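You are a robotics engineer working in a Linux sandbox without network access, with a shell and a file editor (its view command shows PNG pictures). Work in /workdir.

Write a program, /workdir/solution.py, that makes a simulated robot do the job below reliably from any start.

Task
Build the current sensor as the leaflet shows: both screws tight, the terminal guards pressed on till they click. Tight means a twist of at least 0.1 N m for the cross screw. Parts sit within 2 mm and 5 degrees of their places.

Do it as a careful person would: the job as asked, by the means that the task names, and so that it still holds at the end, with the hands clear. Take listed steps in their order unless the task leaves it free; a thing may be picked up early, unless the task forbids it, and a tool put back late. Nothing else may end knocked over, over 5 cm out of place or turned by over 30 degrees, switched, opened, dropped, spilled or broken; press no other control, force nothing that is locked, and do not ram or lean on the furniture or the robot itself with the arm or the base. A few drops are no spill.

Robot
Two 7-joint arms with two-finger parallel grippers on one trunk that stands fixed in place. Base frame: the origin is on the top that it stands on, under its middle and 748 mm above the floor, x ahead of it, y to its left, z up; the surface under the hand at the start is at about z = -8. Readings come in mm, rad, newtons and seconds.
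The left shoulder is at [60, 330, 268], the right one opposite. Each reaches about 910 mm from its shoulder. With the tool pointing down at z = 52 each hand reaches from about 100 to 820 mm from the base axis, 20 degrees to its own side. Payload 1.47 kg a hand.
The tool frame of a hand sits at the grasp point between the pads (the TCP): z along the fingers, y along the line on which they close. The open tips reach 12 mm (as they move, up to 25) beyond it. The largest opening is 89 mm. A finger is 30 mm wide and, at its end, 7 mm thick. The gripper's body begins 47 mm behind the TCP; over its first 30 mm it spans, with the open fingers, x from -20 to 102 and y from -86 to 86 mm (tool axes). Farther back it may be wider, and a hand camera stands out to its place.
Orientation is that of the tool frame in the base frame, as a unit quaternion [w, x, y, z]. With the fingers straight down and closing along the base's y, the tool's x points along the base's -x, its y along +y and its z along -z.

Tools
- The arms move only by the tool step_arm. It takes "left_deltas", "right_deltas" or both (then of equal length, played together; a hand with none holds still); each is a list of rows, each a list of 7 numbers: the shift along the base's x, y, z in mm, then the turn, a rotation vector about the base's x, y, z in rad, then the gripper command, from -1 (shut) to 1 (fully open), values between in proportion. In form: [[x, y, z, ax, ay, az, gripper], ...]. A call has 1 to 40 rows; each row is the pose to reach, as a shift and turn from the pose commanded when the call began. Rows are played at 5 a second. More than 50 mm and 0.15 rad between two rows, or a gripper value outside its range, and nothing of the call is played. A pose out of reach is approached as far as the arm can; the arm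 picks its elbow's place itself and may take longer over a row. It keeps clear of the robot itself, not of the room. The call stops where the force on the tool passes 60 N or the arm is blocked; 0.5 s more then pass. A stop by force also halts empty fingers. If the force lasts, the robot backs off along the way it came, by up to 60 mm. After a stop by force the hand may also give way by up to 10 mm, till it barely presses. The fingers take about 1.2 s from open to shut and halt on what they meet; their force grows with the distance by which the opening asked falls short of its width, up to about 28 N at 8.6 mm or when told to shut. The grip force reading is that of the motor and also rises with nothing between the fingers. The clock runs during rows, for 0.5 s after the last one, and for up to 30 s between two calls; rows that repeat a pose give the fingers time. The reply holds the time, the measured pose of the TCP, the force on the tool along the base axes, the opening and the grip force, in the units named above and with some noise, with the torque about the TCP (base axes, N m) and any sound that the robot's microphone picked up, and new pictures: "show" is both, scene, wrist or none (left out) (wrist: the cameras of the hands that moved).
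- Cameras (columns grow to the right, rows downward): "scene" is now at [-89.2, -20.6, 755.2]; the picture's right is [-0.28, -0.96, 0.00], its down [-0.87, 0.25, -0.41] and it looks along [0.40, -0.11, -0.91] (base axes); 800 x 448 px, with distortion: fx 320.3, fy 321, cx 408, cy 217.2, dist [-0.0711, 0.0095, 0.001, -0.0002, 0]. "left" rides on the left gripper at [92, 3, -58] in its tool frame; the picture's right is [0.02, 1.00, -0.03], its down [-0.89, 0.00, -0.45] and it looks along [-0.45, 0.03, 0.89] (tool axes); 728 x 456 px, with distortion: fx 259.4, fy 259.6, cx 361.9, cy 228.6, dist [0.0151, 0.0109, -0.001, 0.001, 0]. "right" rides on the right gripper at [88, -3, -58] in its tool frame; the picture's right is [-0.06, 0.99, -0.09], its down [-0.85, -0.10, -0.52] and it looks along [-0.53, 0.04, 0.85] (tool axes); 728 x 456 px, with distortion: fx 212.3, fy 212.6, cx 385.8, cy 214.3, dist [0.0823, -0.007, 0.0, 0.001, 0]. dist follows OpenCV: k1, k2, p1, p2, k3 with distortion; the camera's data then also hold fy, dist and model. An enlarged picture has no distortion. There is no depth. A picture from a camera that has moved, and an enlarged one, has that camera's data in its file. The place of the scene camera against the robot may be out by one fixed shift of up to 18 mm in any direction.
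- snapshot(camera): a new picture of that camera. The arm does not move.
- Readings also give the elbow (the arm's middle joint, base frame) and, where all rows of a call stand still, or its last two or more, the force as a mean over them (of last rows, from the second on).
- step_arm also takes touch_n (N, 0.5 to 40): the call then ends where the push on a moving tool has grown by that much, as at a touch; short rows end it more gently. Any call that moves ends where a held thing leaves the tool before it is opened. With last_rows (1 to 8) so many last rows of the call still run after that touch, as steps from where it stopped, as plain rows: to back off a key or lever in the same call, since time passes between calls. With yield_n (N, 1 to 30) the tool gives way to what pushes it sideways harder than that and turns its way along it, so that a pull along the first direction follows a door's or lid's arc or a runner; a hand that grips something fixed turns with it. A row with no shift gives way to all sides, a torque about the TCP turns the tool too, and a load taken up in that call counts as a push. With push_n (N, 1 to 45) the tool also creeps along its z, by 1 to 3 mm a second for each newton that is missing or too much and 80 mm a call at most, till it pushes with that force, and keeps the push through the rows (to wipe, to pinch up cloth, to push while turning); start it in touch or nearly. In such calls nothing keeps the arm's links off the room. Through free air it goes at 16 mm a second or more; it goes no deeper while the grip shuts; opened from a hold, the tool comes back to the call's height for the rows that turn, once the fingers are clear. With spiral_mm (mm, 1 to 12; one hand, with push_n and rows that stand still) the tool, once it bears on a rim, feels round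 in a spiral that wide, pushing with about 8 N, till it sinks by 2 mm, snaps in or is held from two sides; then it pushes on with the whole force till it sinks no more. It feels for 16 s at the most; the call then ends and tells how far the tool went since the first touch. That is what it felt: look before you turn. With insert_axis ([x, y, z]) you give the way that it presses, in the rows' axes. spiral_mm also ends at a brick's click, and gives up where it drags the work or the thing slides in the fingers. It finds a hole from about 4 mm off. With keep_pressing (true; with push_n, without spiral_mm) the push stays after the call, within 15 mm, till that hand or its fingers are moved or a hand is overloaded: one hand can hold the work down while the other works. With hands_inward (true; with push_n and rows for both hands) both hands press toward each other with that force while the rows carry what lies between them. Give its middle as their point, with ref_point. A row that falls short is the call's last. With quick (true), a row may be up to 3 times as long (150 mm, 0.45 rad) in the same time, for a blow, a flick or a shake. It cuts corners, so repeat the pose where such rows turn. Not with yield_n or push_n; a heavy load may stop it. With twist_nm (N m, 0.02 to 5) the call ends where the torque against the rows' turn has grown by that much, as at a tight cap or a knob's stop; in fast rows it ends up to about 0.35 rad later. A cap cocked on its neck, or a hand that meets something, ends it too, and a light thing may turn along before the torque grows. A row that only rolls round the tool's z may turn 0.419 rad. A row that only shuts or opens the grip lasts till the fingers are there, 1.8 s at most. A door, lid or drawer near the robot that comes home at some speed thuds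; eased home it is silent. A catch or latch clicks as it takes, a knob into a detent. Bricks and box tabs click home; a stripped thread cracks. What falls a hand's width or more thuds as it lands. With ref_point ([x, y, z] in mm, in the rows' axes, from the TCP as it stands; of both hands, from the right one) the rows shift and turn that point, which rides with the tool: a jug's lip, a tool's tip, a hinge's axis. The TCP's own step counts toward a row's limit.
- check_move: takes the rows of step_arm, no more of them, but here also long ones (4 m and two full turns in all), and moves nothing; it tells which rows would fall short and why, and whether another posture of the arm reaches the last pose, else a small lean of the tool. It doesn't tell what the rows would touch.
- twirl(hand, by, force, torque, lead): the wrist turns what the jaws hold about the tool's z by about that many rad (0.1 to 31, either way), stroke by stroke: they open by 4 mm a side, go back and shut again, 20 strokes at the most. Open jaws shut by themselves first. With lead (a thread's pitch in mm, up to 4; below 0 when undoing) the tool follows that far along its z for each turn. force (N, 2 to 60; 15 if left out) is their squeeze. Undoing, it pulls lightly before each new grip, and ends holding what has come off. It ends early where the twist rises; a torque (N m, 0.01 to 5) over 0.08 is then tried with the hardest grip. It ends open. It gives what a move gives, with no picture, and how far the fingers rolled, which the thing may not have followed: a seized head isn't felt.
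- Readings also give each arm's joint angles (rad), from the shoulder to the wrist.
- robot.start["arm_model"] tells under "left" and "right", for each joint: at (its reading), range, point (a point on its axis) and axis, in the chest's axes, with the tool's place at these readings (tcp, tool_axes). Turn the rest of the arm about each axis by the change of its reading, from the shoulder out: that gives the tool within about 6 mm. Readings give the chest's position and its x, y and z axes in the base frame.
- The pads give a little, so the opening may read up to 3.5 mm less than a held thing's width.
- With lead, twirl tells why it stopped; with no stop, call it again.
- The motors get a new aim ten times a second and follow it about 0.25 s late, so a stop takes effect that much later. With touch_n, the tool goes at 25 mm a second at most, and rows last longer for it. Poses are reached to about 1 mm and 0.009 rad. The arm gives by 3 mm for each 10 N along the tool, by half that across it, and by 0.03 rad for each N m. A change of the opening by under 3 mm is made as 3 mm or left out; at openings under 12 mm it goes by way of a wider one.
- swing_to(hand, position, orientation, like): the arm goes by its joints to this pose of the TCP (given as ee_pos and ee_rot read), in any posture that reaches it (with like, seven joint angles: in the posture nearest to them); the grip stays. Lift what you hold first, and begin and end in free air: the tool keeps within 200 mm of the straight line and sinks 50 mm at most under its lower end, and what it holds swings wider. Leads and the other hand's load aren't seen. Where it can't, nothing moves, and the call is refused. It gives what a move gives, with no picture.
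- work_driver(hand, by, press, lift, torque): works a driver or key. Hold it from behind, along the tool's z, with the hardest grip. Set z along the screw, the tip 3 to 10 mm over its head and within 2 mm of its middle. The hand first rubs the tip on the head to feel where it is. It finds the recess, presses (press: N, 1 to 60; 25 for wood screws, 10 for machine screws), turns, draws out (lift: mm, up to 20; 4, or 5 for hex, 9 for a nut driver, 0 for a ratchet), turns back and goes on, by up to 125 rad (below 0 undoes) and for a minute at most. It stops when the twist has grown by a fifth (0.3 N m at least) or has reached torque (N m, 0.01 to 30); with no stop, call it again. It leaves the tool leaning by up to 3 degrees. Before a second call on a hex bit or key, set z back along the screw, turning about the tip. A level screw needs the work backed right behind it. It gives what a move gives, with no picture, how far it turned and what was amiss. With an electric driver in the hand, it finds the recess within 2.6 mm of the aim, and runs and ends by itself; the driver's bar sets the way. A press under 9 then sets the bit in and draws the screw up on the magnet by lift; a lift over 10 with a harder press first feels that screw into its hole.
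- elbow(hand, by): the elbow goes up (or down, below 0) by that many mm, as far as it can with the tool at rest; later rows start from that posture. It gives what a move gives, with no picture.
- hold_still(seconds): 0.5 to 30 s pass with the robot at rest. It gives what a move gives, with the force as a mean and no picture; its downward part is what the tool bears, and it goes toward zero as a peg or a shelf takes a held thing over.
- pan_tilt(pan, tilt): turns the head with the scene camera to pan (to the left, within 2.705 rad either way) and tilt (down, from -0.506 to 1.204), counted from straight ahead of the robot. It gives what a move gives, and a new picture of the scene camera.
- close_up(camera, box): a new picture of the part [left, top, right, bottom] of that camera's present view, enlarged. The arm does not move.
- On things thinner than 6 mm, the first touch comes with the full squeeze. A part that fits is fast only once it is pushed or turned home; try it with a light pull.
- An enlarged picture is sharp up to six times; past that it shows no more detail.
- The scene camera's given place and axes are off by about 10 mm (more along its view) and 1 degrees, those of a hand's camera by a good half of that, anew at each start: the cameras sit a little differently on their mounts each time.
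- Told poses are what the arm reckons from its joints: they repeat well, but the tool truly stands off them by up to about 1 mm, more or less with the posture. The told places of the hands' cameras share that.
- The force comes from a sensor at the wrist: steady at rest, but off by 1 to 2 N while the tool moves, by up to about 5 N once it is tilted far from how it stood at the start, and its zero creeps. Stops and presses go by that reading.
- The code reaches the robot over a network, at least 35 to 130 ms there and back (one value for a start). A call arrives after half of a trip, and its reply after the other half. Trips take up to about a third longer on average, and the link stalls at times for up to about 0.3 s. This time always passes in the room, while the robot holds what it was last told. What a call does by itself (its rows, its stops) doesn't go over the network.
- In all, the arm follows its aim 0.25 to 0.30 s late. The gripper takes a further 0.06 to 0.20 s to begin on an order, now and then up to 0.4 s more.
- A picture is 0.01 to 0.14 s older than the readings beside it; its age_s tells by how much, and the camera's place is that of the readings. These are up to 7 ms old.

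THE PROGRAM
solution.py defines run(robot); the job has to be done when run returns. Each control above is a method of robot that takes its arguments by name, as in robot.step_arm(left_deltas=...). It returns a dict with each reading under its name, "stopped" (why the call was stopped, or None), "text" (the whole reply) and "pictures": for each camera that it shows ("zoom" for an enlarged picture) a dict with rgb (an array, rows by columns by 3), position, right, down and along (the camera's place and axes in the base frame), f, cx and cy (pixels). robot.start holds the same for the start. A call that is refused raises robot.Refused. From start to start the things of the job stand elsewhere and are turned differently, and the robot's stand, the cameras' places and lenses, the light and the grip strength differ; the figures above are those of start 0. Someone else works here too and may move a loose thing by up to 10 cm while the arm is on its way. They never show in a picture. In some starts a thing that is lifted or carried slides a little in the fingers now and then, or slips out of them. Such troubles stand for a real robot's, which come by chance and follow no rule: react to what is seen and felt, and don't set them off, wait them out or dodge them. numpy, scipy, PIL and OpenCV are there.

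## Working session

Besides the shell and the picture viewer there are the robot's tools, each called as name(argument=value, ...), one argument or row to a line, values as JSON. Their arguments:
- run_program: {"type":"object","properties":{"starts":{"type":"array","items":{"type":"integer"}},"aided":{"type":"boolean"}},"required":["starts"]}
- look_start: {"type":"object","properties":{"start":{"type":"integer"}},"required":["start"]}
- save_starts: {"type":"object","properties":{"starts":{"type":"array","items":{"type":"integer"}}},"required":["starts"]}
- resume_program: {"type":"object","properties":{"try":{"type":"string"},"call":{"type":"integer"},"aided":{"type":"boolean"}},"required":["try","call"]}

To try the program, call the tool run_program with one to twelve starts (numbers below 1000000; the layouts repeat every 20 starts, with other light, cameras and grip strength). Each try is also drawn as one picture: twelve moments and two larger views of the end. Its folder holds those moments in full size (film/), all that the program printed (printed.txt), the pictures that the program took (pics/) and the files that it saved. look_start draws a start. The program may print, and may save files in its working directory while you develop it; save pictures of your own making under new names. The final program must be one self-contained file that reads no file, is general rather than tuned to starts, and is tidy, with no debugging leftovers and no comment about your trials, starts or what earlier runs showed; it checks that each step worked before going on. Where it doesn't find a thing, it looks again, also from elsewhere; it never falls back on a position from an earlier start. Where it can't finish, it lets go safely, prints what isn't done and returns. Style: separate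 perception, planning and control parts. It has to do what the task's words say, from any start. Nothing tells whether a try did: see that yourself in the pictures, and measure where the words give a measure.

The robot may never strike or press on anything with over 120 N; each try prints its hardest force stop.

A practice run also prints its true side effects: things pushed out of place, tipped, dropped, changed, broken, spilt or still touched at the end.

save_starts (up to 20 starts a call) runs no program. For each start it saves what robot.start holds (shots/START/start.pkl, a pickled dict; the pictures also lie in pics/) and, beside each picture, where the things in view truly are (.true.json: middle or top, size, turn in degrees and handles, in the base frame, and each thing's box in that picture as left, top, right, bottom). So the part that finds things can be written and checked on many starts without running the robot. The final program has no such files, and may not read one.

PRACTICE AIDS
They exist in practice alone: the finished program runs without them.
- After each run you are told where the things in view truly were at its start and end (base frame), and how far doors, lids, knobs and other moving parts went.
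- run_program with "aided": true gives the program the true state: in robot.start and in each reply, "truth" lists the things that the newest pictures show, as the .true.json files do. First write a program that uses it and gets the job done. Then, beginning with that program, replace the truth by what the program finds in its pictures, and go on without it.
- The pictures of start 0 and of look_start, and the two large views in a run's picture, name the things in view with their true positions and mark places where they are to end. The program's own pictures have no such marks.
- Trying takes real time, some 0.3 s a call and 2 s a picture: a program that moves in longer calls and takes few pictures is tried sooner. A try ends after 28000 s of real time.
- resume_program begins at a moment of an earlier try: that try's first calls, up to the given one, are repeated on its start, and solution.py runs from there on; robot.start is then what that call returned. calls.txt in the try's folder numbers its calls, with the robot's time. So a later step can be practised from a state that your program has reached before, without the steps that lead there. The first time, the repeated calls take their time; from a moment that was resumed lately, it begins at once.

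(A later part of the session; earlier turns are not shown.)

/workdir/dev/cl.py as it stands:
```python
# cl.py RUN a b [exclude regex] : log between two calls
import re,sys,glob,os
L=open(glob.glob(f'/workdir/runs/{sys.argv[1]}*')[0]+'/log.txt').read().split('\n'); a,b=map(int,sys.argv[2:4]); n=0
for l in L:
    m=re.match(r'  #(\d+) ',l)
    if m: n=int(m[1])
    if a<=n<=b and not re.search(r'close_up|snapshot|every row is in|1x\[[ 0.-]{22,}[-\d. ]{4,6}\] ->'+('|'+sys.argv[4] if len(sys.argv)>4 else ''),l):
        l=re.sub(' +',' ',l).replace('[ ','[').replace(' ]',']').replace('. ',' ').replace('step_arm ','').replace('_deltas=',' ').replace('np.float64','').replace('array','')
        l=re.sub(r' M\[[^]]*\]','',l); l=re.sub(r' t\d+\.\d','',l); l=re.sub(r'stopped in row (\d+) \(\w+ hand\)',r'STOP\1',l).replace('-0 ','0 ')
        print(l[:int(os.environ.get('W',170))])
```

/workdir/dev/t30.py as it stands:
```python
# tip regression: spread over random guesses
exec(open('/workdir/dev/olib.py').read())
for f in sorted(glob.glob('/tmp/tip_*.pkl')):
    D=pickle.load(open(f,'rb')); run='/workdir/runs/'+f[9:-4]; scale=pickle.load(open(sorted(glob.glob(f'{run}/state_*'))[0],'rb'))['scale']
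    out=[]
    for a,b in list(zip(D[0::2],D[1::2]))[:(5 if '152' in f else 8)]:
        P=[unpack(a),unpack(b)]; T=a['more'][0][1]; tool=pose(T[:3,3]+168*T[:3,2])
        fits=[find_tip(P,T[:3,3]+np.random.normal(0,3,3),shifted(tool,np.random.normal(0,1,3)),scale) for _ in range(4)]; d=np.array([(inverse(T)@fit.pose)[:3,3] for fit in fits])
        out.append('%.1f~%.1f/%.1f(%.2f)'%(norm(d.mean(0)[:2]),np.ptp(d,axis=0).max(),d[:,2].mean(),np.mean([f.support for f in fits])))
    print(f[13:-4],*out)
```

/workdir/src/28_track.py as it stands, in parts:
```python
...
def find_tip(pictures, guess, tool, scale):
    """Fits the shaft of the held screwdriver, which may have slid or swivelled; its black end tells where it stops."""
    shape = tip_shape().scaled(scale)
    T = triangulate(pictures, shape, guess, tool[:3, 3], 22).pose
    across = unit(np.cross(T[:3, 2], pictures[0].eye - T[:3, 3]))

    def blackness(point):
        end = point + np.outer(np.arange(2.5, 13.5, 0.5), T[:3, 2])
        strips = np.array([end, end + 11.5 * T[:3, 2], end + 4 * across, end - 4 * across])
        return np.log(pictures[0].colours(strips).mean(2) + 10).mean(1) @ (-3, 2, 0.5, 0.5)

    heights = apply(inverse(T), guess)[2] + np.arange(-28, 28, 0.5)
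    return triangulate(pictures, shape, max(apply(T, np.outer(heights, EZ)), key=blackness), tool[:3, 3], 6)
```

View /workdir/pics/m.png

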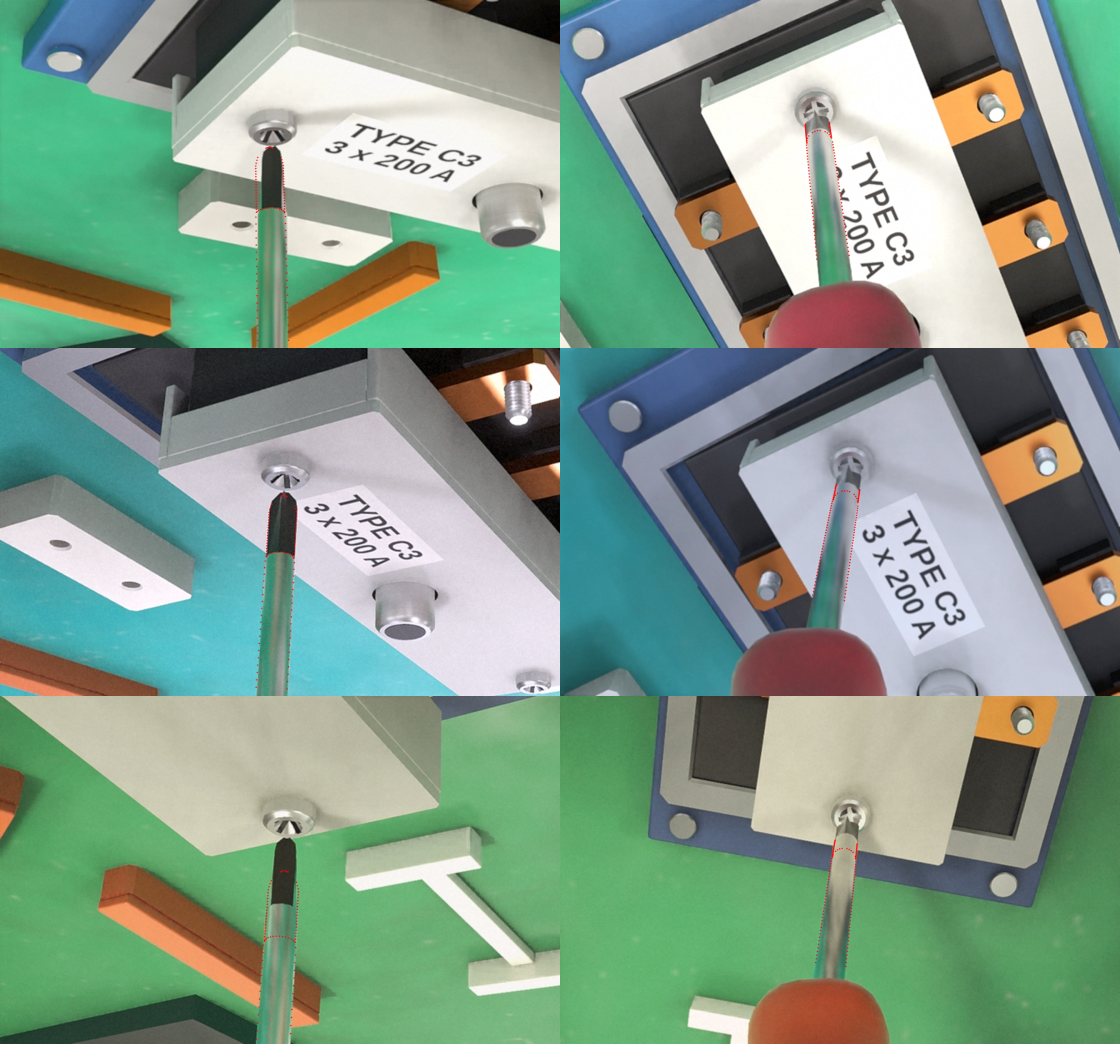

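```bash
cd /workdir; sed -i 's/key=blackness), tool\[:3, 3\], 6)/key=blackness), tool[:3, 3], 1)/' src/28_track.py; python3 dev/t30.py | tr ' ' '\n' | grep -n "start\|~[1-9]" | tr '\n' ' '; echo; grep -n "^tip\|TROUBLE\|=====\|push_n=10" runs/042_start139/log.txt | sed -n '/tighten/,$p' | cut -c1-170 | head -60
```

```text
1:start120 10:start121 19:start122 28:start125 37:start127 46:start129 54:start146 61:0.6~1.6/-0.6(0.71) 63:start134 72:start135 75:1.1~1.2/-0.6(0.72) 80:start138 89:start139 98:start143 107:start148 112:6.3~1.4/-3.2(0.71) 116:start152 122:start164 131:start190 
1751:===== tighten call 1274 real 4413
1756:TROUBLE Unreachable('the left arm finds no way to [459. -86. 153.]') ['tighten_screws', 'fetch', 'take', 'seize', 'travel'] call 1277
1757:===== tighten call 1277 real 4419
1817:tip 0.62 [ -1.62  -6.85 175.4 ] screw 0.65 0.9 way [  4.36  -4.75 -13.43]
1822:tip 0.61 [ -1.4   -6.52 175.34] screw 0.57 0.6 way [ 0.65 -0.76 -4.83]
1827:tip 0.63 [ -1.47  -6.56 175.4 ] screw 0.57 0.7 way [-0.32  0.28 -4.45]
1829:  #1336 t2113.7 step_arm left_deltas=36x[-14.     7.     0.    -0.     0.    -2.52  -1.  ] push_n=10 twist_nm=0.22 -> [340.3, -110.9, 220.3] F[-0.7, 1.0, 9.5] M[-0.0
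1836:tip 0.61 [ -5.74  -4.6  175.13] screw 0.65 0.6 way [  1.1    5.63 -14.76]
1841:tip 0.6 [ -5.5   -4.31 174.98] screw 0.58 0.9 way [ 0.79 -1.74 -4.41]
1846:tip 0.6 [ -5.52  -4.73 175.18] screw 0.62 1.3 way [-0.35  0.11 -3.65]
1848:  #1352 t2135.3 step_arm left_deltas=36x[-2.   -8.    0.   -0.    0.   -2.52 -1.  ] push_n=10 twist_nm=0.22 -> [348.4, -117.8, 219.9] F[-1.3, 0.7, 9.9] M[-0.11, 0.49
1855:tip 0.64 [-10.97  -2.79 174.66] screw 0.67 -0.8 way [  3.17   5.95 -16.42]
1860:tip 0.63 [-10.8   -2.71 174.84] screw 0.56 -0.1 way [-1.16 -0.9  -3.53]
1865:tip 0.59 [ -9.89  -2.4  174.95] screw 0.55 -0.1 way [-0.32  0.41 -4.59]
1867:  #1368 t2156.6 step_arm left_deltas=36x[ -0.   -10.     0.    -0.    -0.    -2.52  -1.  ] push_n=10 twist_nm=0.22 -> [352.7, -114.8, 219.7] F[0.6, 0.8, -0.3] M[-0.1
1872:tip 0.63 [-12.49  -1.73 173.55] screw 0.59 -1.7 way [-1.17  2.64 -6.79]
1888:tip 0.6 [-14.1   -1.92 175.23] screw 0.65 0.6 way [  2.15   0.34 -14.18]
1893:tip 0.61 [-14.48  -0.85 174.5 ] screw 0.76 0.9 way [-0.73  0.92 -3.62]
1898:tip 0.62 [-14.42  -2.03 175.01] screw 0.77 0.8 way [ 0.55 -0.77 -4.14]
1903:tip 0.59 [-14.58  -1.9  175.2 ] screw 0.69 0.6 way [-0.3   0.42 -4.93]
1905:  #1400 t2193.0 step_arm left_deltas=36x[-5.   -2.    0.   -0.    0.   -2.52 -1.  ] push_n=10 twist_nm=0.22 -> [335.9, 29.9, 220.8] F[-1.7, 0.8, 10.3] M[-0.15, 0.49,
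1912:tip 0.61 [-17.21  -1.66 174.65] screw 0.72 0.6 way [  1.12   2.06 -14.48]
1917:tip 0.61 [-17.18  -2.02 174.77] screw 0.67 0.5 way [ 0.37 -0.26 -4.48]
1919:  #1412 t2212.3 step_arm left_deltas=36x[-3.   -3.    0.   -0.    0.   -2.52 -1.  ] push_n=10 twist_nm=0.22 -> [336.6, 31.4, 220.2] F[-0.3, 0.7, 10.4] M[-0.13, 0.39,
1926:tip 0.6 [-18.88  -0.93 174.56] screw 0.7 0.4 way [ -0.16   3.94 -13.45]
1931:tip 0.6 [-18.96  -1.07 174.19] screw 0.69 0.4 way [ 0.46 -0.4  -4.69]
1933:  #1424 t2231.6 step_arm left_deltas=36x[-2.   -5.    0.   -0.    0.   -2.52 -1.  ] push_n=10 twist_nm=0.22 -> [336.6, 32.2, 220.2] F[-0.6, 1.2, 10.7] M[-0.05, 0.39,
1940:tip 0.61 [-20.93  -1.   173.88] screw 0.69 0.2 way [  1.78   1.05 -14.43]
1945:tip 0.6 [-21.8   -1.66 173.98] screw 0.68 0.2 way [ 1.37  0.23 -4.54]
1950:tip 0.62 [-20.81  -1.25 174.19] screw 0.72 0.2 way [-0.61 -0.24 -4.21]
1952:  #1440 t2253.3 step_arm left_deltas=36x[-4.   -2.    0.   -0.   -0.   -2.52 -1.  ] push_n=10 twist_nm=0.22 -> [336.0, 33.2, 219.8] F[-2.0, 0.0, 10.2] M[-0.21, 0.65,
1959:tip 0.6 [-23.26  -1.11 173.25] screw 0.55 0.7 way [  3.7    2.11 -13.68]
1964:tip 0.55 [-23.21  -0.02 173.62] screw 0.65 -0.0 way [-1.55  1.27 -5.77]
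1969:tip 0.55 [-22.7   -0.87 173.64] screw 0.69 0.0 way [ 0.5  -0.69 -4.15]
1971:  #1456 t2274.9 step_arm left_deltas=36x[-2.   -6.    0.   -0.    0.   -2.52 -1.  ] push_n=10 twist_nm=0.22 -> [336.4, 31.4, 219.3] F[-2.3, 1.0, 11.1] M[0.05, 0.54, 
1978:tip 0.62 [-25.45  -0.39 172.94] screw 0.64 -0.3 way [  1.88   1.21 -14.47]
1983:tip 0.6 [-26.46  -0.82 173.03] screw 0.65 -0.1 way [ 1.94  0.29 -4.4 ]
1988:tip 0.63 [-25.52  -0.03 172.91] screw 0.66 -0.3 way [-1.53  0.47 -4.36]
1993:tip 0.63 [-26.42   0.06 172.7 ] screw 0.69 -0.1 way [ 0.19  0.89 -4.12]
1996:  #1477 t2298.2 step_arm left_deltas=36x[-3.   -7.    0.    0.    0.   -2.52 -1.  ] push_n=10 twist_nm=0.22 -> [338.7, 30.8, 219.1] F[0.8, 0.4, -0.4] M[-0.13, 0.07, 
2001:tip 0.64 [-27.69  -0.35 172.2 ] screw 0.57 -0.0 way [-0.06  0.98 -4.03]
2060:===== terminal guard call 1527 real 5034
2130:===== terminal guard call 1580 real 5130
```

```bash
cd /workdir; W=170 python3 dev/cl.py 042_start136 790 1185 | grep -v "^ #" | head -150
```

```text
survey 
 bar rack 0.86 [428 191 -4.] 0 
 board rack 0.91 [324 -264 -5.] 0 
 screw holder 0.55 [232 -35 -3.] 0 
 screwdriver 0.59 [486 -28 5.] 90 
 terminal guard 0.89 [125 -125 -3.] 0 
 terminal guard 0.85 [280 -247 -3.] 0 
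 screw 0.78 [426 -64 -5.] 76
plans [None] cpu 292
make way screw [425.62 -63.74 -5.05] None
anyhow (0.79, (2.35), ([429.34, -67.81, -2.92]), 76) (0.79, (2.3), ([429.33, -67.81, -2.92]), 76)
look screw 0.79 [429.34 -67.81 -2.92] [3.8 -0.23 1.14] 76 views 3
plans [None] cpu 304
make way screw [429.43 -63.98 -3.9] None
push screw [438.74 -45.92 20.41] [438.49 -60.92 20.41] [1 -0.02 -0.]
survey 
 bar rack 0.86 [428 191 -4.] 0 
 board rack 0.91 [324 -264 -5.] 0 
 screw holder 0.56 [232 -35 -3.] 0 
 screwdriver 0.60 [486 -28 5.] 90 
 terminal guard 0.89 [125 -125 -3.] 0 
 terminal guard 0.85 [280 -247 -3.] 0 
 screw 0.73 [426 -65 -5.] 76
plans [None] cpu 316
make way screw [425.74 -65.01 -5.05] None
anyhow (0.69, (2.23), ([428.77, -69.02, -3.97]), 76) (0.69, (2.19), ([428.73, -69.03, -4.02]), 76)
look screw 0.69 [428.77 -69.02 -3.97] [2.43 -0.23 0.09] 76 views 3
plans [None] cpu 327
make way screw [428.92 -65.19 -4.96] None
push screw [438.23 -47.14 19.35] [437.97 -62.14 19.35] [1 -0.02 -0.]
survey 
 bar rack 0.86 [428 191 -4.] 0 
 board rack 0.91 [324 -264 -5.] 0 
 screw holder 0.55 [232 -38 -3.] 0 
 screwdriver 0.60 [486 -28 5.] 90 
 terminal guard 0.89 [125 -125 -3.] 0 
 terminal guard 0.85 [280 -247 -3.] 0 
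 screw 0.72 [426 -69 -5.] 76
plans [None] cpu 340
make way screw [425.97 -68.87 -5.05] None
anyhow (0.75, (2.3), ([429.75, -73 , -3.39]), 76) (0.75, (2.25), ([429.75, -72.99, -3.39]), 76)
look screw 0.75 [429.75 -73 -3.39] [3.53 -0.31 0.67] 76 views 3
plans [None] cpu 353
make way screw [429.71 -69.16 -4.38] None
push screw [429.24 -96.92 19.93] [429.5 -81.92 19.93] [-0.02 -1 0.]
TROUBLE Lost('the screw lies where no hand gets at it') ['fit_part', 'fetch'] call 905
===== screw call 905 real 2964
survey 
 bar rack 0.87 [428 191 -4.] 0 
 board rack 0.91 [324 -264 -5.] 0 
 screw holder 0.55 [232 -38 -3.] 0 
 screwdriver 0.60 [486 -27 5.] 90 
 terminal guard 0.89 [125 -125 -3.] 0 
 terminal guard 0.85 [280 -247 -3.] 0 
 screw 0.77 [426 -58 -5.] 76
plans [None] cpu 364
make way screw [425.81 -58.38 -5.05] None
neighbour screwdriver 0.82 [-0.62 0.31 0.88]
anyhow (0.8, (2.35), ([429.4 , -61.91, -3.84]), 76) (0.8, (2.3), ([429.4 , -61.91, -3.84]), 76)
look screw 0.8 [429.4 -61.91 -3.84] [3.43 0.3 0.22] 76 views 3
plans [None] cpu 377
make way screw [429.38 -58.08 -4.82] None
push screw [438.69 -40.02 19.49] [438.43 -55.02 19.49] [-1 0.02 0.]
survey 
 bar rack 0.86 [428 191 -4.] 0 
 board rack 0.91 [324 -264 -5.] 0 
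 screw holder 0.55 [232 -35 -3.] 0 
 screwdriver 0.59 [486 -28 5.] 90 
 terminal guard 0.89 [125 -125 -3.] 0 
 terminal guard 0.85 [280 -247 -3.] 0 
 screw 0.70 [426 -62 -5.] 76
plans [None] cpu 390
make way screw [425.85 -62.03 -5.05] None
neighbour screwdriver 0.65 [1.8 -0.78 -0.3]
anyhow (0.76, (2.32), ([429.59, -66.2 , -3.43]), 76) (0.76, (2.27), ([429.59, -66.2 , -3.43]), 76)
look screw 0.76 [429.59 -66.2 -3.43] [3.65 -0.34 0.63] 76 views 3
plans [None] cpu 402
make way screw [429.49 -62.37 -4.42] None
push screw [429.02 -90.13 19.89] [429.28 -75.13 19.89] [0.02 1 -0.]
survey 
 bar rack 0.86 [428 191 -4.] 0 
 board rack 0.91 [324 -264 -5.] 0 
 screw holder 0.55 [232 -35 -3.] 0 
 screwdriver 0.59 [486 -27 5.] 90 
 terminal guard 0.89 [125 -125 -3.] 0 
 terminal guard 0.85 [280 -247 -3.] 0 
 screw 0.77 [426 -52 -5.] 76
plans [None] cpu 415
make way screw [425.71 -51.82 -5.05] None
neighbour screwdriver 0.62 [1.48 -1.73 0.74]
look screw 0.86 [429.28 -55.58 -3.87] [3.42 0.07 0.19] 76 views 3
plans [None] cpu 418
make way screw [429.19 -51.74 -4.85] None
push screw [438.5 -33.7 19.46] [438.25 -48.69 19.46] [-1 0.02 0.]
survey 
 bar rack 0.86 [428 191 -4.] 0 
 board rack 0.91 [324 -264 -5.] 0 
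 screw holder 0.55 [232 -35 -3.] 0 
 screwdriver 0.60 [486 -28 5.] 90 
 terminal guard 0.89 [125 -125 -3.] 0 
 terminal guard 0.85 [280 -247 -3.] 0
search [150 480 -9.6] [(([147., 351., -5.]), 0.33)]
search [150 -480 -9.6] []
search [120 120 -9.6] []
search [120 -120 -9.6] []
search [450 450 -9.6] []
search [450 -450 -9.6] []
search [420 130 -9.6] [(([429., -57., -5.]), 0.48), (([442., 187., -5.]), 0.43), (([478., 15., -5.]), 0.38)]
search [420 -130 -9.6] [(([429., -55., -5.]), 0.66), (([461., -123., -5.]), 0.48), (([487., -34., -5.]), 0.45), (([504., -1., -5.]), 0.39), (([244., -68., -5.]), 0.37), (
plans [None] cpu 452
make way screw [460.99 -122.52 -5.05] None
anyhow (0.42, (1.98), ([465.1 , -111.17, -4.32]), 76) (0.49, (1.95), ([463.9 , -112.48, -4.47]), 116)
look screw 0.42 [465.1 -111.17 -4.32] [2.98 7.68 -0.26] 76 views 3
TROUBLE Lost('the screw is not where it seemed to be') ['fit_part', 'fetch', 'make_way', 'make_sure_of'] call 1180
===== screw call 1180 real 3419
```

```bash
cd /workdir; RAW=1 python3 dev/show.py 042_start136:look815,search1160; cat src/44_grasps.py
```

```text
# ----------------------------------------------------------------------------------------------
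# Planning: where the parts go and how they are held
# ----------------------------------------------------------------------------------------------

class Stage:
    """One step of the leaflet: the seats in the base, and how far over its seat a part first meets a guide."""

    def __init__(self, kind, places, entry, yaw=0.0, touch=5.0):
        self.kind, self.places, self.entry, self.yaw, self.touch = kind, np.array(places, float), entry, yaw, touch

    def seat(self, number, scale):
        return pose(self.places[number] * scale, rot(self.yaw * EZ))


WIDEST = 60.0
PHASES = (0, -PITCH, PITCH)
BAR_TOP, HOOD_TOP = PEDESTAL_Z + BAR_THICKNESS, TOWER_Z + HOOD_PAD
STAGES = (Stage(CORE, [(x, 0, FLOOR_Z) for x in PHASES], 4.5),
          Stage(BAR, [(x, 0, PEDESTAL_Z) for x in PHASES], 16.0, QUARTER),
          Stage(BLOCK, [(x, 0, BAR_TOP) for x in PHASES], 12.5),
          Stage(BOARD, [(0, 0, LEDGE_Z)], 6.0),
          Stage(HOOD, [(0, 0, HOOD_TOP - HOOD_HEIGHT)], 19.0),
          Stage(SCREW, [(k * SCREW_X, 0, TOWER_Z + SHANK) for k in SIGNS], HOOD_PAD, touch=3.0),
          Stage(GUARD, [(0, k * STUD_Y, STUD_Z - 2) for k in SIGNS], 2.0))


class Hold:
    """A way to hold a thing: the fingertips' pose in its frame, its width there, and how it can be laid down."""

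    def __init__(self, tips, width, cost=0.0, rest=None):
        self.tips, self.tool = tips, backed(tips, tip_reach(width))
        self.width, self.cost, self.rest = width, cost, rest


def fitting_holds(thing, scale):
    """The holds in which a part can be put into the base."""
    width, both_ways = np.ptp(thing.shape.bounds[:, 1]), (0, np.pi)
    if thing.kind is CORE:
        return [Hold(tool_down((0, 0, z), yaw), width, cost) for z, cost in ((11, 0), (15.5, 1)) for yaw in both_ways]
    if thing.kind is BAR:
        return [Hold(tool_down((-x * scale * np.cos(yaw), 0, z), yaw), width, 0.1 * abs(x - 34) + z)
                for x in (27, 34, 42, 50) for z in (-1, 0.4) for yaw in both_ways]
    if thing.kind is BLOCK:
        return [Hold(tool_down((0, 0, z), yaw), width, cost) for z, cost in ((3, 0), (7, 1)) for yaw in both_ways]
    if thing.kind is BOARD:
        return [Hold(tool_down((0, CONNECTOR_Y * scale, 6), yaw), 2 * CONNECTOR_RADIUS * scale, 1 - np.sin(yaw))
                for yaw in np.arange(8) * np.pi / 4]
    if thing.kind is HOOD:
        return [Hold(tool_down((x, 0, 11), yaw), width, 0.04 * abs(x)) for x in (0, -20, 20) for yaw in both_ways]
    if thing.kind is SCREW:
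        return [Hold(tool_down((0, 0, 1.5 * scale), 0, SCREW_LEAN) @ pose((11.3, 0, 5.4 * scale - 0.4)), width)]
    return [Hold(tool_down((x, 0, GUARD_HEIGHT * scale - 4), yaw), width, 0.05 * abs(x))
            for x in (0, -15, 15) for yaw in both_ways]


def finger_ends(width, spare):
    """Points round the ends of the fingers, from the middle between the tips."""
    arc = [(k * (12 + 4 * np.sin(a)), 4 * np.cos(a) - 4) for k in SIGNS for a in np.linspace(0, QUARTER, 4)]
    return np.array([(x, k * (width / 2 + spare + 7), z) for x, z in arc for k in SIGNS])


def cross_section(thing, across):
    """Points on the face that a pad meets when it comes along this axis."""
    if thing.kind is SCREW:
        return np.array([HEAD_HEIGHT / 3 * EZ])
    middle = thing.shape.bounds.mean(0)
    grid = np.array(box_corners(*(np.arange(low + 1, high, 2) for low, high in thing.shape.bounds.T)))
    face = grid[(grid @ across > (grid @ across).max() - 1) & (thing.shape.distance(grid) < 0)]
    return face - np.outer((face - middle) @ across, across)


def quarter_turns(thing, up):
    """How often a thing with this side up must be tipped in the hand till it is upright."""
    wanted = max(((thing.kind.rest @ same)[2, :3] for same in thing.kind.symmetries), key=lambda v: v @ up)
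    width = np.ptp(thing.shape.bounds, axis=0) @ np.abs(np.cross(up, wanted))
    return 0 if up @ wanted > 0.9 else 1 if up @ wanted > -0.5 and width < WIDEST else 2


def landings(thing, across, up):
    """The ways to let go of a thing that is held along an axis: on a face or tipped toward it; each with a cost."""
    def rest(top):
        return pose(rotation=np.array([np.cross(across, top), across, top]))

    found = []
    for top in [thing.kind.rest[2, :3]] if thing.kind.round else [v for v in AXES if v @ across == 0 and v @ up > -0.5]:
        cost = 5 * quarter_turns(thing, top)
        if cost and thing.kind is BAR:
            found += [(1, turn(k * 0.4 * EX) @ rest(top)) for k in SIGNS if top[1]]
            continue
        found.append((cost, rest(top)))
        if top @ up < 0.3 and thing.kind.small:
            found.append((cost + 1, rest(rot(1.12 * unit(np.cross(up, top))) @ up)))
    return found


def rough_holds(thing, table):
    """Holds by any two faces, to lay a thing down elsewhere and, if it has tumbled, more nearly upright."""
    size, up = np.ptp(thing.shape.bounds, axis=0), thing.pose[2, :3]
    corners, holds = np.vstack(thing.shape.corners), []
    for across in (EY, -EY) if thing.kind.round else AXES:
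        width, down = abs(size @ across), unit(across * (across @ up) - up)
        if abs(across @ up) > 0.72 or width > WIDEST:
            continue
        down = next((v for v in AXES if v @ down > 0.94 and not thing.kind.round), down)
        face, along = cross_section(thing, across), np.cross(across, down)
        middle, length = (face.min(0) + face.max(0)) / 2, np.ptp(face @ along)
        slides = np.linspace(-1, 1, 7 if length > 50 else 5)
        for (cost, rest), slide, pitch in itertools.product(landings(thing, across, -down), slides, (0, -0.5, 0.5, 1.05)):
            tips = pose(middle, np.column_stack([along, across, down]) @ rot(pitch * EY))
            tips = shifted(tips, slide * (max(length / 2 - 7, 0) * along + 11.3 * tips[:3, 0]))
            top, ends = rest[2, :3], apply(tips, finger_ends(width, 5))
            if not -0.65 < np.arctan2(tips[:3, 0] @ top, -tips[:3, 2] @ top) < 1.15:
                continue
            floors = (up, table - thing.pose[2, 3]), (top, (corners @ top).min())
            deepest = min(7, *(((ends @ v).min() - floor) / max(-tips[:3, 2] @ v, 0.1) for v, floor in floors))
            for less in (0.2, 4, 8, 12):
                T = backed(tips, less - deepest)
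                under_pad = box_distance(apply(inverse(T), face), (-12, -99, -99), (12, 99, -4)) < 2.5
                if under_pad.sum() >= min(len(face), 8):
                    holds.append(Hold(T, width, cost + 1.5 * abs(slide) + abs(pitch) + 0.3 * less, rest))
    return holds + skewed(holds, up) if thing.kind.round else holds


def skewed(holds, up):
    """More holds for a round thing: from all sides if it stands, a little askew if it lies."""
    spins = [turn(k * np.pi / 12 * EZ) for k in range(1, 12)] if abs(up[2]) > 0.9 else [turn(k * 0.3 * up) for k in SIGNS]
    return [Hold(spin @ h.tips, h.width, h.cost + 1, h.rest @ inverse(spin)) for h in holds for spin in spins]


def nose_holds(scale):
    """Holds across the front of the screwdriver's handle, with the camera toward the tip."""
    return [Hold(turn(roll * EZ) @ turn(-QUARTER * EY) @ tool_down((14 * scale, 0, 15 * abs(roll) - 10), np.pi),
                 26 * scale, 5 * abs(roll)) for roll in (0, -0.3, 0.3)]


def rear_hold(scale, side):
    """The hold of the screwdriver from behind."""
    return Hold(tool_down((0, 0, 55 * scale), -side * QUARTER), 28.4 * scale)


def meeting_pose(side):
    """The screwdriver's pose when it changes hands; its handle leans toward this side."""
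    return pose((340, 0, 200), rot(EZ * side * (QUARTER + 0.3)) @ rot(0.5 * EY))


def presenting_pose(planner, point):
    """A tool pose beside the fixture in which a point of the tool frame lies toward the other arm."""
    y = planner.world.fixture.pose[1, 3]
    yaw = np.arctan2(point[1], point[0]) - planner.side * QUARTER
    tools = [tool_down((300, y - np.copysign(200, y), 150), yaw + spin) for spin in (0, -0.4, 0.4)]
    return min(tools, key=lambda T: planner.effort(T, 0))


@functools.lru_cache(None)
def finger_points(width, opening):
    """Points on the fingers and their links, both at the opening and shut on the width."""
    return np.vstack([surface_points(box, 3.5 if k < 4 else 10) for gap in (width, opening)
                      for k, box in enumerate(hand_boxes(gap)[:6])])


def finger_room(world, tool, width, opening, skip):
    """The least distance of the fingers from the things round them; the tips may just touch what lies below."""
    points = apply(tool, finger_points(round(width), round(opening))) + 1.3 * EZ
    points = points[points[:, 2] < world.table + 75]
    return min([t.shape.distance(apply(inverse(t.pose), points)).min(initial=99)
                for t in world.near(tool[:3, 3], 70, skip)], default=99)


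def standoff(world, tool, opening, thing):
    """How far back along its fingers the hand can go from this pose without meeting the room."""
    distances, hand = np.arange(0, 131, 10), hand_points(round(opening), 17.0)
    points = carried([backed(tool, d) for d in distances], hand)
    free = world.wall_distance(points).min(1) > 6
    if not free[0] or world.distance(points[0, hand[:, 2] < -25], [thing]).min() < 2:
        return 0
    return distances[np.append(free, False).argmin() - 1]


class Plan:
    """Which arm takes which thing in which hold, the place to which it brings it, and the tool's way there."""

    def __init__(self, arm, thing, hold, opening, cost=0.0, place=None, way=()):
        self.arm, self.thing, self.hold, self.opening = arm, thing, hold, opening
        self.cost, self.place, self.way = cost, place, way

    @property
    def tool(self):
        return self.thing.pose @ self.hold.tool


def cheapest(plans):
    return min((plan for plan in plans if plan and plan.cost < np.inf), key=lambda plan: plan.cost, default=None)


def parts_round(world, things):
    """The loose parts next to these things, the nearest first."""
    def gap(part):
        return min(norm(part.centre - thing.centre) - thing.radius for thing in things) - part.radius

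    return sorted((t for stage in STAGES for t in world.loose(stage.kind) if t not in things and gap(t) < 15), key=gap)


def wedged_onto(world, thing):
    """The long parts that reach into this one."""
    def depth(other):
        return -box_distance(apply(inverse(thing.pose) @ other.pose, other.shape.points), *thing.shape.bounds).min()

    long_parts = [t for t in parts_round(world, [thing]) if not t.kind.small and t.trust > SURE]
    return [t for t in long_parts if depth(t) > 1.5 and not thing.kind.small]


def burdens(world, thing):
    """The loose things that lie on this one."""
    def lies_on(other):
        points = apply(inverse(thing.pose) @ other.pose, other.shape.points)
        over = points[box_distance(points[:, :2], *thing.shape.bounds[:, :2]) < -2]
        return len(over) > 8 and over[:, 2].mean() > thing.shape.corners[0][:, 2].max() + 1

    return [t for t in parts_round(world, [thing]) if not t.kind.small and t.pose[2, 3] > world.table + 0.8 and lies_on(t)]


def free_holds(world, thing, holds):
    """The best of the holds for which the hand has room, each with a cost and an opening."""
    found = []
    for hold in sorted(holds, key=lambda h: h.cost):
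        tool = thing.pose @ hold.tool
        lowest = apply(tool, finger_ends(hold.width, 2) + tip_reach(hold.width) * EZ)[:, 2].min()
        if lowest < world.table - 0.9 or sum(norm(rotvec(inverse(h.tool) @ hold.tool)) < 0.1 for _, h, _ in found) > 2:
            continue
        room, spare = max((min(finger_room(world, tool, hold.width, hold.width + 2 * spare, [thing]), spare), spare)
                          for spare in (2.5, 5) if hold.width + 2 * spare > 12)
        distance = standoff(world, tool, hold.width + 2 * spare, thing) if room > 0.8 else 0
        if distance >= 50:
            found.append((hold.cost + 5 / room + 0.01 * (130 - distance), hold, hold.width + 2 * spare))
    return sorted(found, key=first)


def plan_carrying(planners, world, thing, holds, places):
    """The best plan to take a thing in one of the holds to one of the places(planner, hold), or None."""
    best = Plan(None, thing, None, 0, np.inf)
    for (cost, hold, opening), (arm, planner) in itertools.product(free_holds(world, thing, holds), planners.items()):
        tool = thing.pose @ hold.tool
        cost += planner.effort(tool, 60) if cost + 3 < best.cost else np.inf
        if cost + 2.5 >= best.cost:
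            continue
        loaded = planner.holding(hold.width, thing, inverse(hold.tool))
        goals = sorted(((cost + extra + planner.effort(place @ hold.tool, 50), place)
                        for extra, place in places(planner, hold)), key=first)
        for least, place in goals[:6]:
            if least + 2 < best.cost:
                strain, way = loaded.carriage(tool, place @ hold.tool)
                best = cheapest([best, Plan(arm, thing, hold, opening, least + 0.6 * strain, place, way)]) or best
    return cheapest([best])


def plan_fitting(planners, world, thing, seat):
    """The best plan to take a part and put it on its seat."""
    turns = [turn(k * np.pi / 8 * EZ) for k in range(16)] if thing.kind is SCREW else thing.kind.symmetries[:2]

    def has_room(tool, width):
        wrist = apply(inverse(world.base.pose), backed(tool, 90)[:3, 3])
        over_hood = box_distance(wrist[:2], *world.shape(HOOD).bounds[:, :2]) < 30
        return finger_room(world, tool, width, width + 3, [thing]) > -1.2 and not (over_hood and thing.kind is SCREW)

    def seats(_, hold):
        places = [world.base.pose @ seat @ same for same in turns]
        return [(0, place) for place in places if has_room(place @ hold.tool, hold.width)]

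    return plan_carrying(planners, world, thing, fitting_holds(thing, world.scale), seats)


def free_places(world, thing, hold):
    """Poses on free patches of the table in which the thing can be laid down from this hold, each with a cost."""
    spots = np.array(box_corners(np.arange(160, 541, 20), np.arange(-460, 461, 20), [world.table + 5]), float)
    others = [box_distance(apply(inverse(t.pose), spots), *t.shape.bounds) for t in world.things if t is not thing]
    room = np.min([world.wall_distance(spots) - 60, *others], 0) - thing.radius
    costs = np.linalg.norm(spots - thing.centre, axis=1) / 300 + np.abs(spots[:, 0] - 320) / 150 + np.maximum(45 - room, 0) / 6
    rest, places = thing.kind.rest if hold.rest is None else hold.rest, []
    yaw = heading(thing.pose @ hold.tool @ turn(QUARTER * EZ)) - heading(rest @ hold.tool @ turn(QUARTER * EZ))
    for _ in range(5):
        spot, cost = spots[costs.argmin()], costs.min()
        costs[np.linalg.norm(spots - spot, axis=1) < 90] = np.inf
        for spin in (0, -0.8, 0.8, -1.6, 1.6):
            T = resting_pose(thing.kind, thing.shape, (0, rotvec(rest)), spot - 5 * EZ, yaw + spin)
            if standoff(world, T @ hold.tool, hold.width + 10, thing) >= 50:
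                places.append((cost + 0.4 * abs(spin), T))
    return places


def plan_moving(planners, world, thing):
    """The best plan to lay a thing on a free patch of the table."""
    holds = nose_holds(world.scale) if thing.kind is DRIVER else rough_holds(thing, world.table)
    return plan_carrying(planners, world, thing, holds, lambda _, hold: free_places(world, thing, hold))


def gaps_round(world, thing, shift):
    """How far the edges of a thing would be from all else, if it were shifted like that."""
    points = apply(thing.pose, thing.shape.points[::2]) + shift + EZ
    others = [t.shape.distance(apply(inverse(t.pose), points)) for t in world.near(points[0], 2 * thing.radius + 25, [thing])]
    return np.minimum(np.min([world.wall_distance(points), *others], 0), 25)


def free_shifts(world, thing):
    """The shifts by which a thing can slide, each with a cost that falls with the room that it gains."""
    least = min(gaps_round(world, thing, 0).min(), 2) - 0.5
    for yaw in heading(world.fixture.pose) + np.arange(24) * np.pi / 12:
        for length in range(5, 91, 5):
            gaps = gaps_round(world, thing, length * rot(yaw * EZ) @ EX)
            if gaps.min() < least:
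                break
            if length % 15 == 0:
                yield 0.03 * length - 0.5 * gaps.mean(), yaw, length


def pushing_holds(thing, yaw, table):
    """The poses of the shut fingers behind a thing that is to be pushed in this direction."""
    frame = pose((*thing.centre[:2], 0), rot(yaw * EZ))
    corners = apply(inverse(frame) @ thing.pose, np.vstack(thing.shape.corners))
    (rear, _, bottom), height = corners.min(0), np.ptp(corners[:, 2])
    for k, offset in itertools.product(range(4), (0, -1, 1)):
        behind, aside = (10, 9) if k % 2 else (19, 3)
        tips = tool_down((rear - behind, offset * aside, max(bottom, table) + min(0.4 * height, 6.5)), k * QUARTER)
        yield Hold(inverse(thing.pose) @ frame @ tips, 0, abs(offset) - k % 2)


def plan_pushing(planners, world, thing):
    """The best plan to push a thing with the shut fingers to where there is more room round it."""
    plans = []
    for cost, yaw, length in sorted(free_shifts(world, thing)):
        places = [shifted(thing.pose, d * rot(yaw * EZ) @ EX) for d in range(0, length + 1, 15)]
        for hold in pushing_holds(thing, yaw, world.table) if len(plans) < 20 else ():
            tools = [place @ hold.tool for place in places]
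            if all(finger_room(world, T, 0, 0, [thing]) > 1 and standoff(world, T, 0, thing) >= 50 for T in tools):
                efforts = {arm: max(planner.effort(tools[i], 50) for i in (0, -1)) for arm, planner in planners.items()}
                plans += [Plan(arm, thing, hold, 0, cost + hold.cost + effort, places[-1])
                          for arm, effort in efforts.items() if effort < np.inf]
    return cheapest(plans)


def plan_handing(planners, world, driver):
    """The best plan to bring the screwdriver to the other hand."""
    return plan_carrying(planners, world, driver, nose_holds(world.scale), lambda planner, _: [(0, meeting_pose(-planner.side))])


def plan_returning(planners, world, driver):
    """The best plan to bring the screwdriver to where it lay at first."""
    return plan_carrying(planners, world, driver, nose_holds(world.scale), lambda *_: [(0, world.homes[DRIVER])])


def easiest(planners, tools):
    """Of the arms and the tool poses, the pair that is least awkward."""
    return min(itertools.product(planners, tools), key=lambda pair: planners[pair[0]].effort(pair[1], 40))
```

View /workdir/pics/m.png

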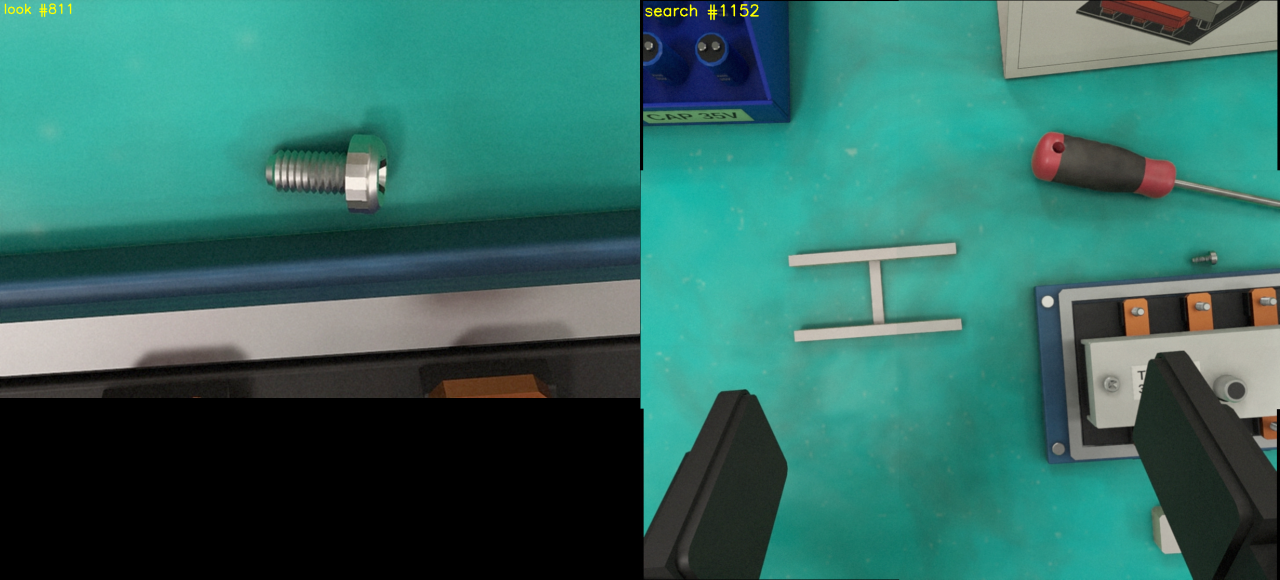

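```bash
cd /workdir; W=170 python3 dev/cl.py 042_start137 2223 2330 | grep -v "^ #.*x\[" | head -50; python3 dev/t24.py 042_start137 2300 2>&1 | tail -20
```

```text
TROUBLE Trouble('the hood does not go in') ['fit_part', 'put_in', 'insert'] call 2223
laid down hood [260 20 30.67] [0.6 0.3 -0.43]
===== hood call 2230 real 4753
 #2232 swing_to hand=right position=[310 -410 320.] like=[0.92 -1.13 -0.65 2.35 -0.6 1.79 0.46] -> [309.1, -410.2, 320.0] F[0.3, 1.3, -0.1] g65.2 [0.96 -1.17 -0.66 2.34 -
survey 
 bar rack 0.93 [439 2 4.] 0 
 board rack 0.88 [330 -452 3.] 0 
 screw holder 0.63 [241 -222 4.] 0 
 screwdriver 0.69 [461 -304 12.] 90 
 hood 0.94 [259 21 9.] 0 
 terminal guard 0.88 [438 -558 5.] 0 
 terminal guard 0.87 [407 -445 5.] 0 
 screw 0.70 [231 -314 2.] 76 
 screw 0.69 [496 -39 2.] 76
plans [None] cpu 552
make way hood [258.53 21.33 9.04] 3.012605492547837
neighbour bar rack 0.83 [-0.82 -0.85 -0.19]
look hood 0.86 [258.07 21.12 -1.53] [-0.47 -0.2 0.62] 0 views 3
plan left 3.0 hold [0.27 0 26.01] [0 0 -1.] open 10 to [260 20 -2.14] [0 0 1.] 5
check 0.91 [0.08 0.08 0.]
at grasp [-0.26 0.03 -0.11]
laid down hood [259.99 19.73 23.87] [0.29 -0.67 -0.83]
plans [None] cpu 558
make way hood [259.71 20.69 9.04] 3.010366191166734
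neighbour bar rack 0.82 [0.29 0.03 -0.2]
anyhow (0.81, (2.59), ([259.43, 20.45, -1.41]), 0) (0.81, (2.54), ([259.43, 20.45, -1.42]), 0)
look hood 0.81 [259.43 20.45 -1.41] [-0.28 -0.24 0.73] 0 views 3
plan left 3.0 hold [0.27 0 26.01] [0 0 -1.] open 10 to [260 20 -2.14] [0 0 1.] 5
check 0.92 [0.14 -0.14 0.]
at grasp [-0.14 0.44 0.2]
laid down hood [259.99 19.73 23.87] [-0.41 -0.07 -0.63]
plans [None] cpu 574
make way hood [260.44 20.58 9.04] 3.009548635603823
neighbour bar rack 0.82 [-0.06 -0.03 -0.21]
look hood 0.82 [259.99 20.67 -1.71] [-0.45 0.09 0.43] 0 views 3
plan left 3.0 hold [0.27 0 26.01] [0 0 -1.] open 10 to [260 20 -2.14] [0 0 1.] 5
check 0.91 [0.06 -0.06 0.]
at grasp [-0.36 -0.16 0.5]
[[ -0.03   1.     0.   259.43]
 [ -1.    -0.03  -0.    20.45]
 [ -0.    -0.     1.    -1.41]
 [  0.     0.     0.     1.  ]] -2.144769273154104 []
[ 0.    0.   32.81] low 11.7 room 99 standoff 130
[ 0.    0.   32.81] low 11.7 room 99 standoff 130
[-20.     0.    32.81] low 11.7 room 99 standoff 130
[-20.     0.    32.81] low 11.7 room 99 standoff 130
[20.    0.   32.81] low 11.7 room 99 standoff 130
[20.    0.   32.81] low 11.7 room 99 standoff 130
296 24
[(99, np.int64(130)), (99, np.int64(130)), (99, np.int64(130)), (99, np.int64(130)), (99, np.int64(130)), (99, np.int64(130)), (99, np.int64(130)), (99, np.int64(130)), (99, np.int64(130)), (99, np.int64(130)), (99, np.int64(130)), (99, np.int64(130)), (99, np.int64(130)), (99, np.int64(130)), (99, np.int64(130)), (99, np.int64(130)), (99, np.int64(130)), (99, np.int64(130)), (99, np.int64(130)), (99, np.int64(130)), (99, np.int64(130)), (99, np.int64(130)), (99, np.int64(130)), (99, np.int64(130)), (99, np.int64(130)), (99, np.int64(130)), (99, np.int64(130)), (99, np.int64(130)), (99, np.int64(130)), (99, np.int64(130))]
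('left', np.float64(2.070952481923172), array([ 0.  ,  0.  , 32.81]), array([ 0.,  0., -1.]))
('left', np.float64(3.0112378808750484), array([ 0.27,  0.  , 26.01]), array([ 0.,  0., -1.]))
```

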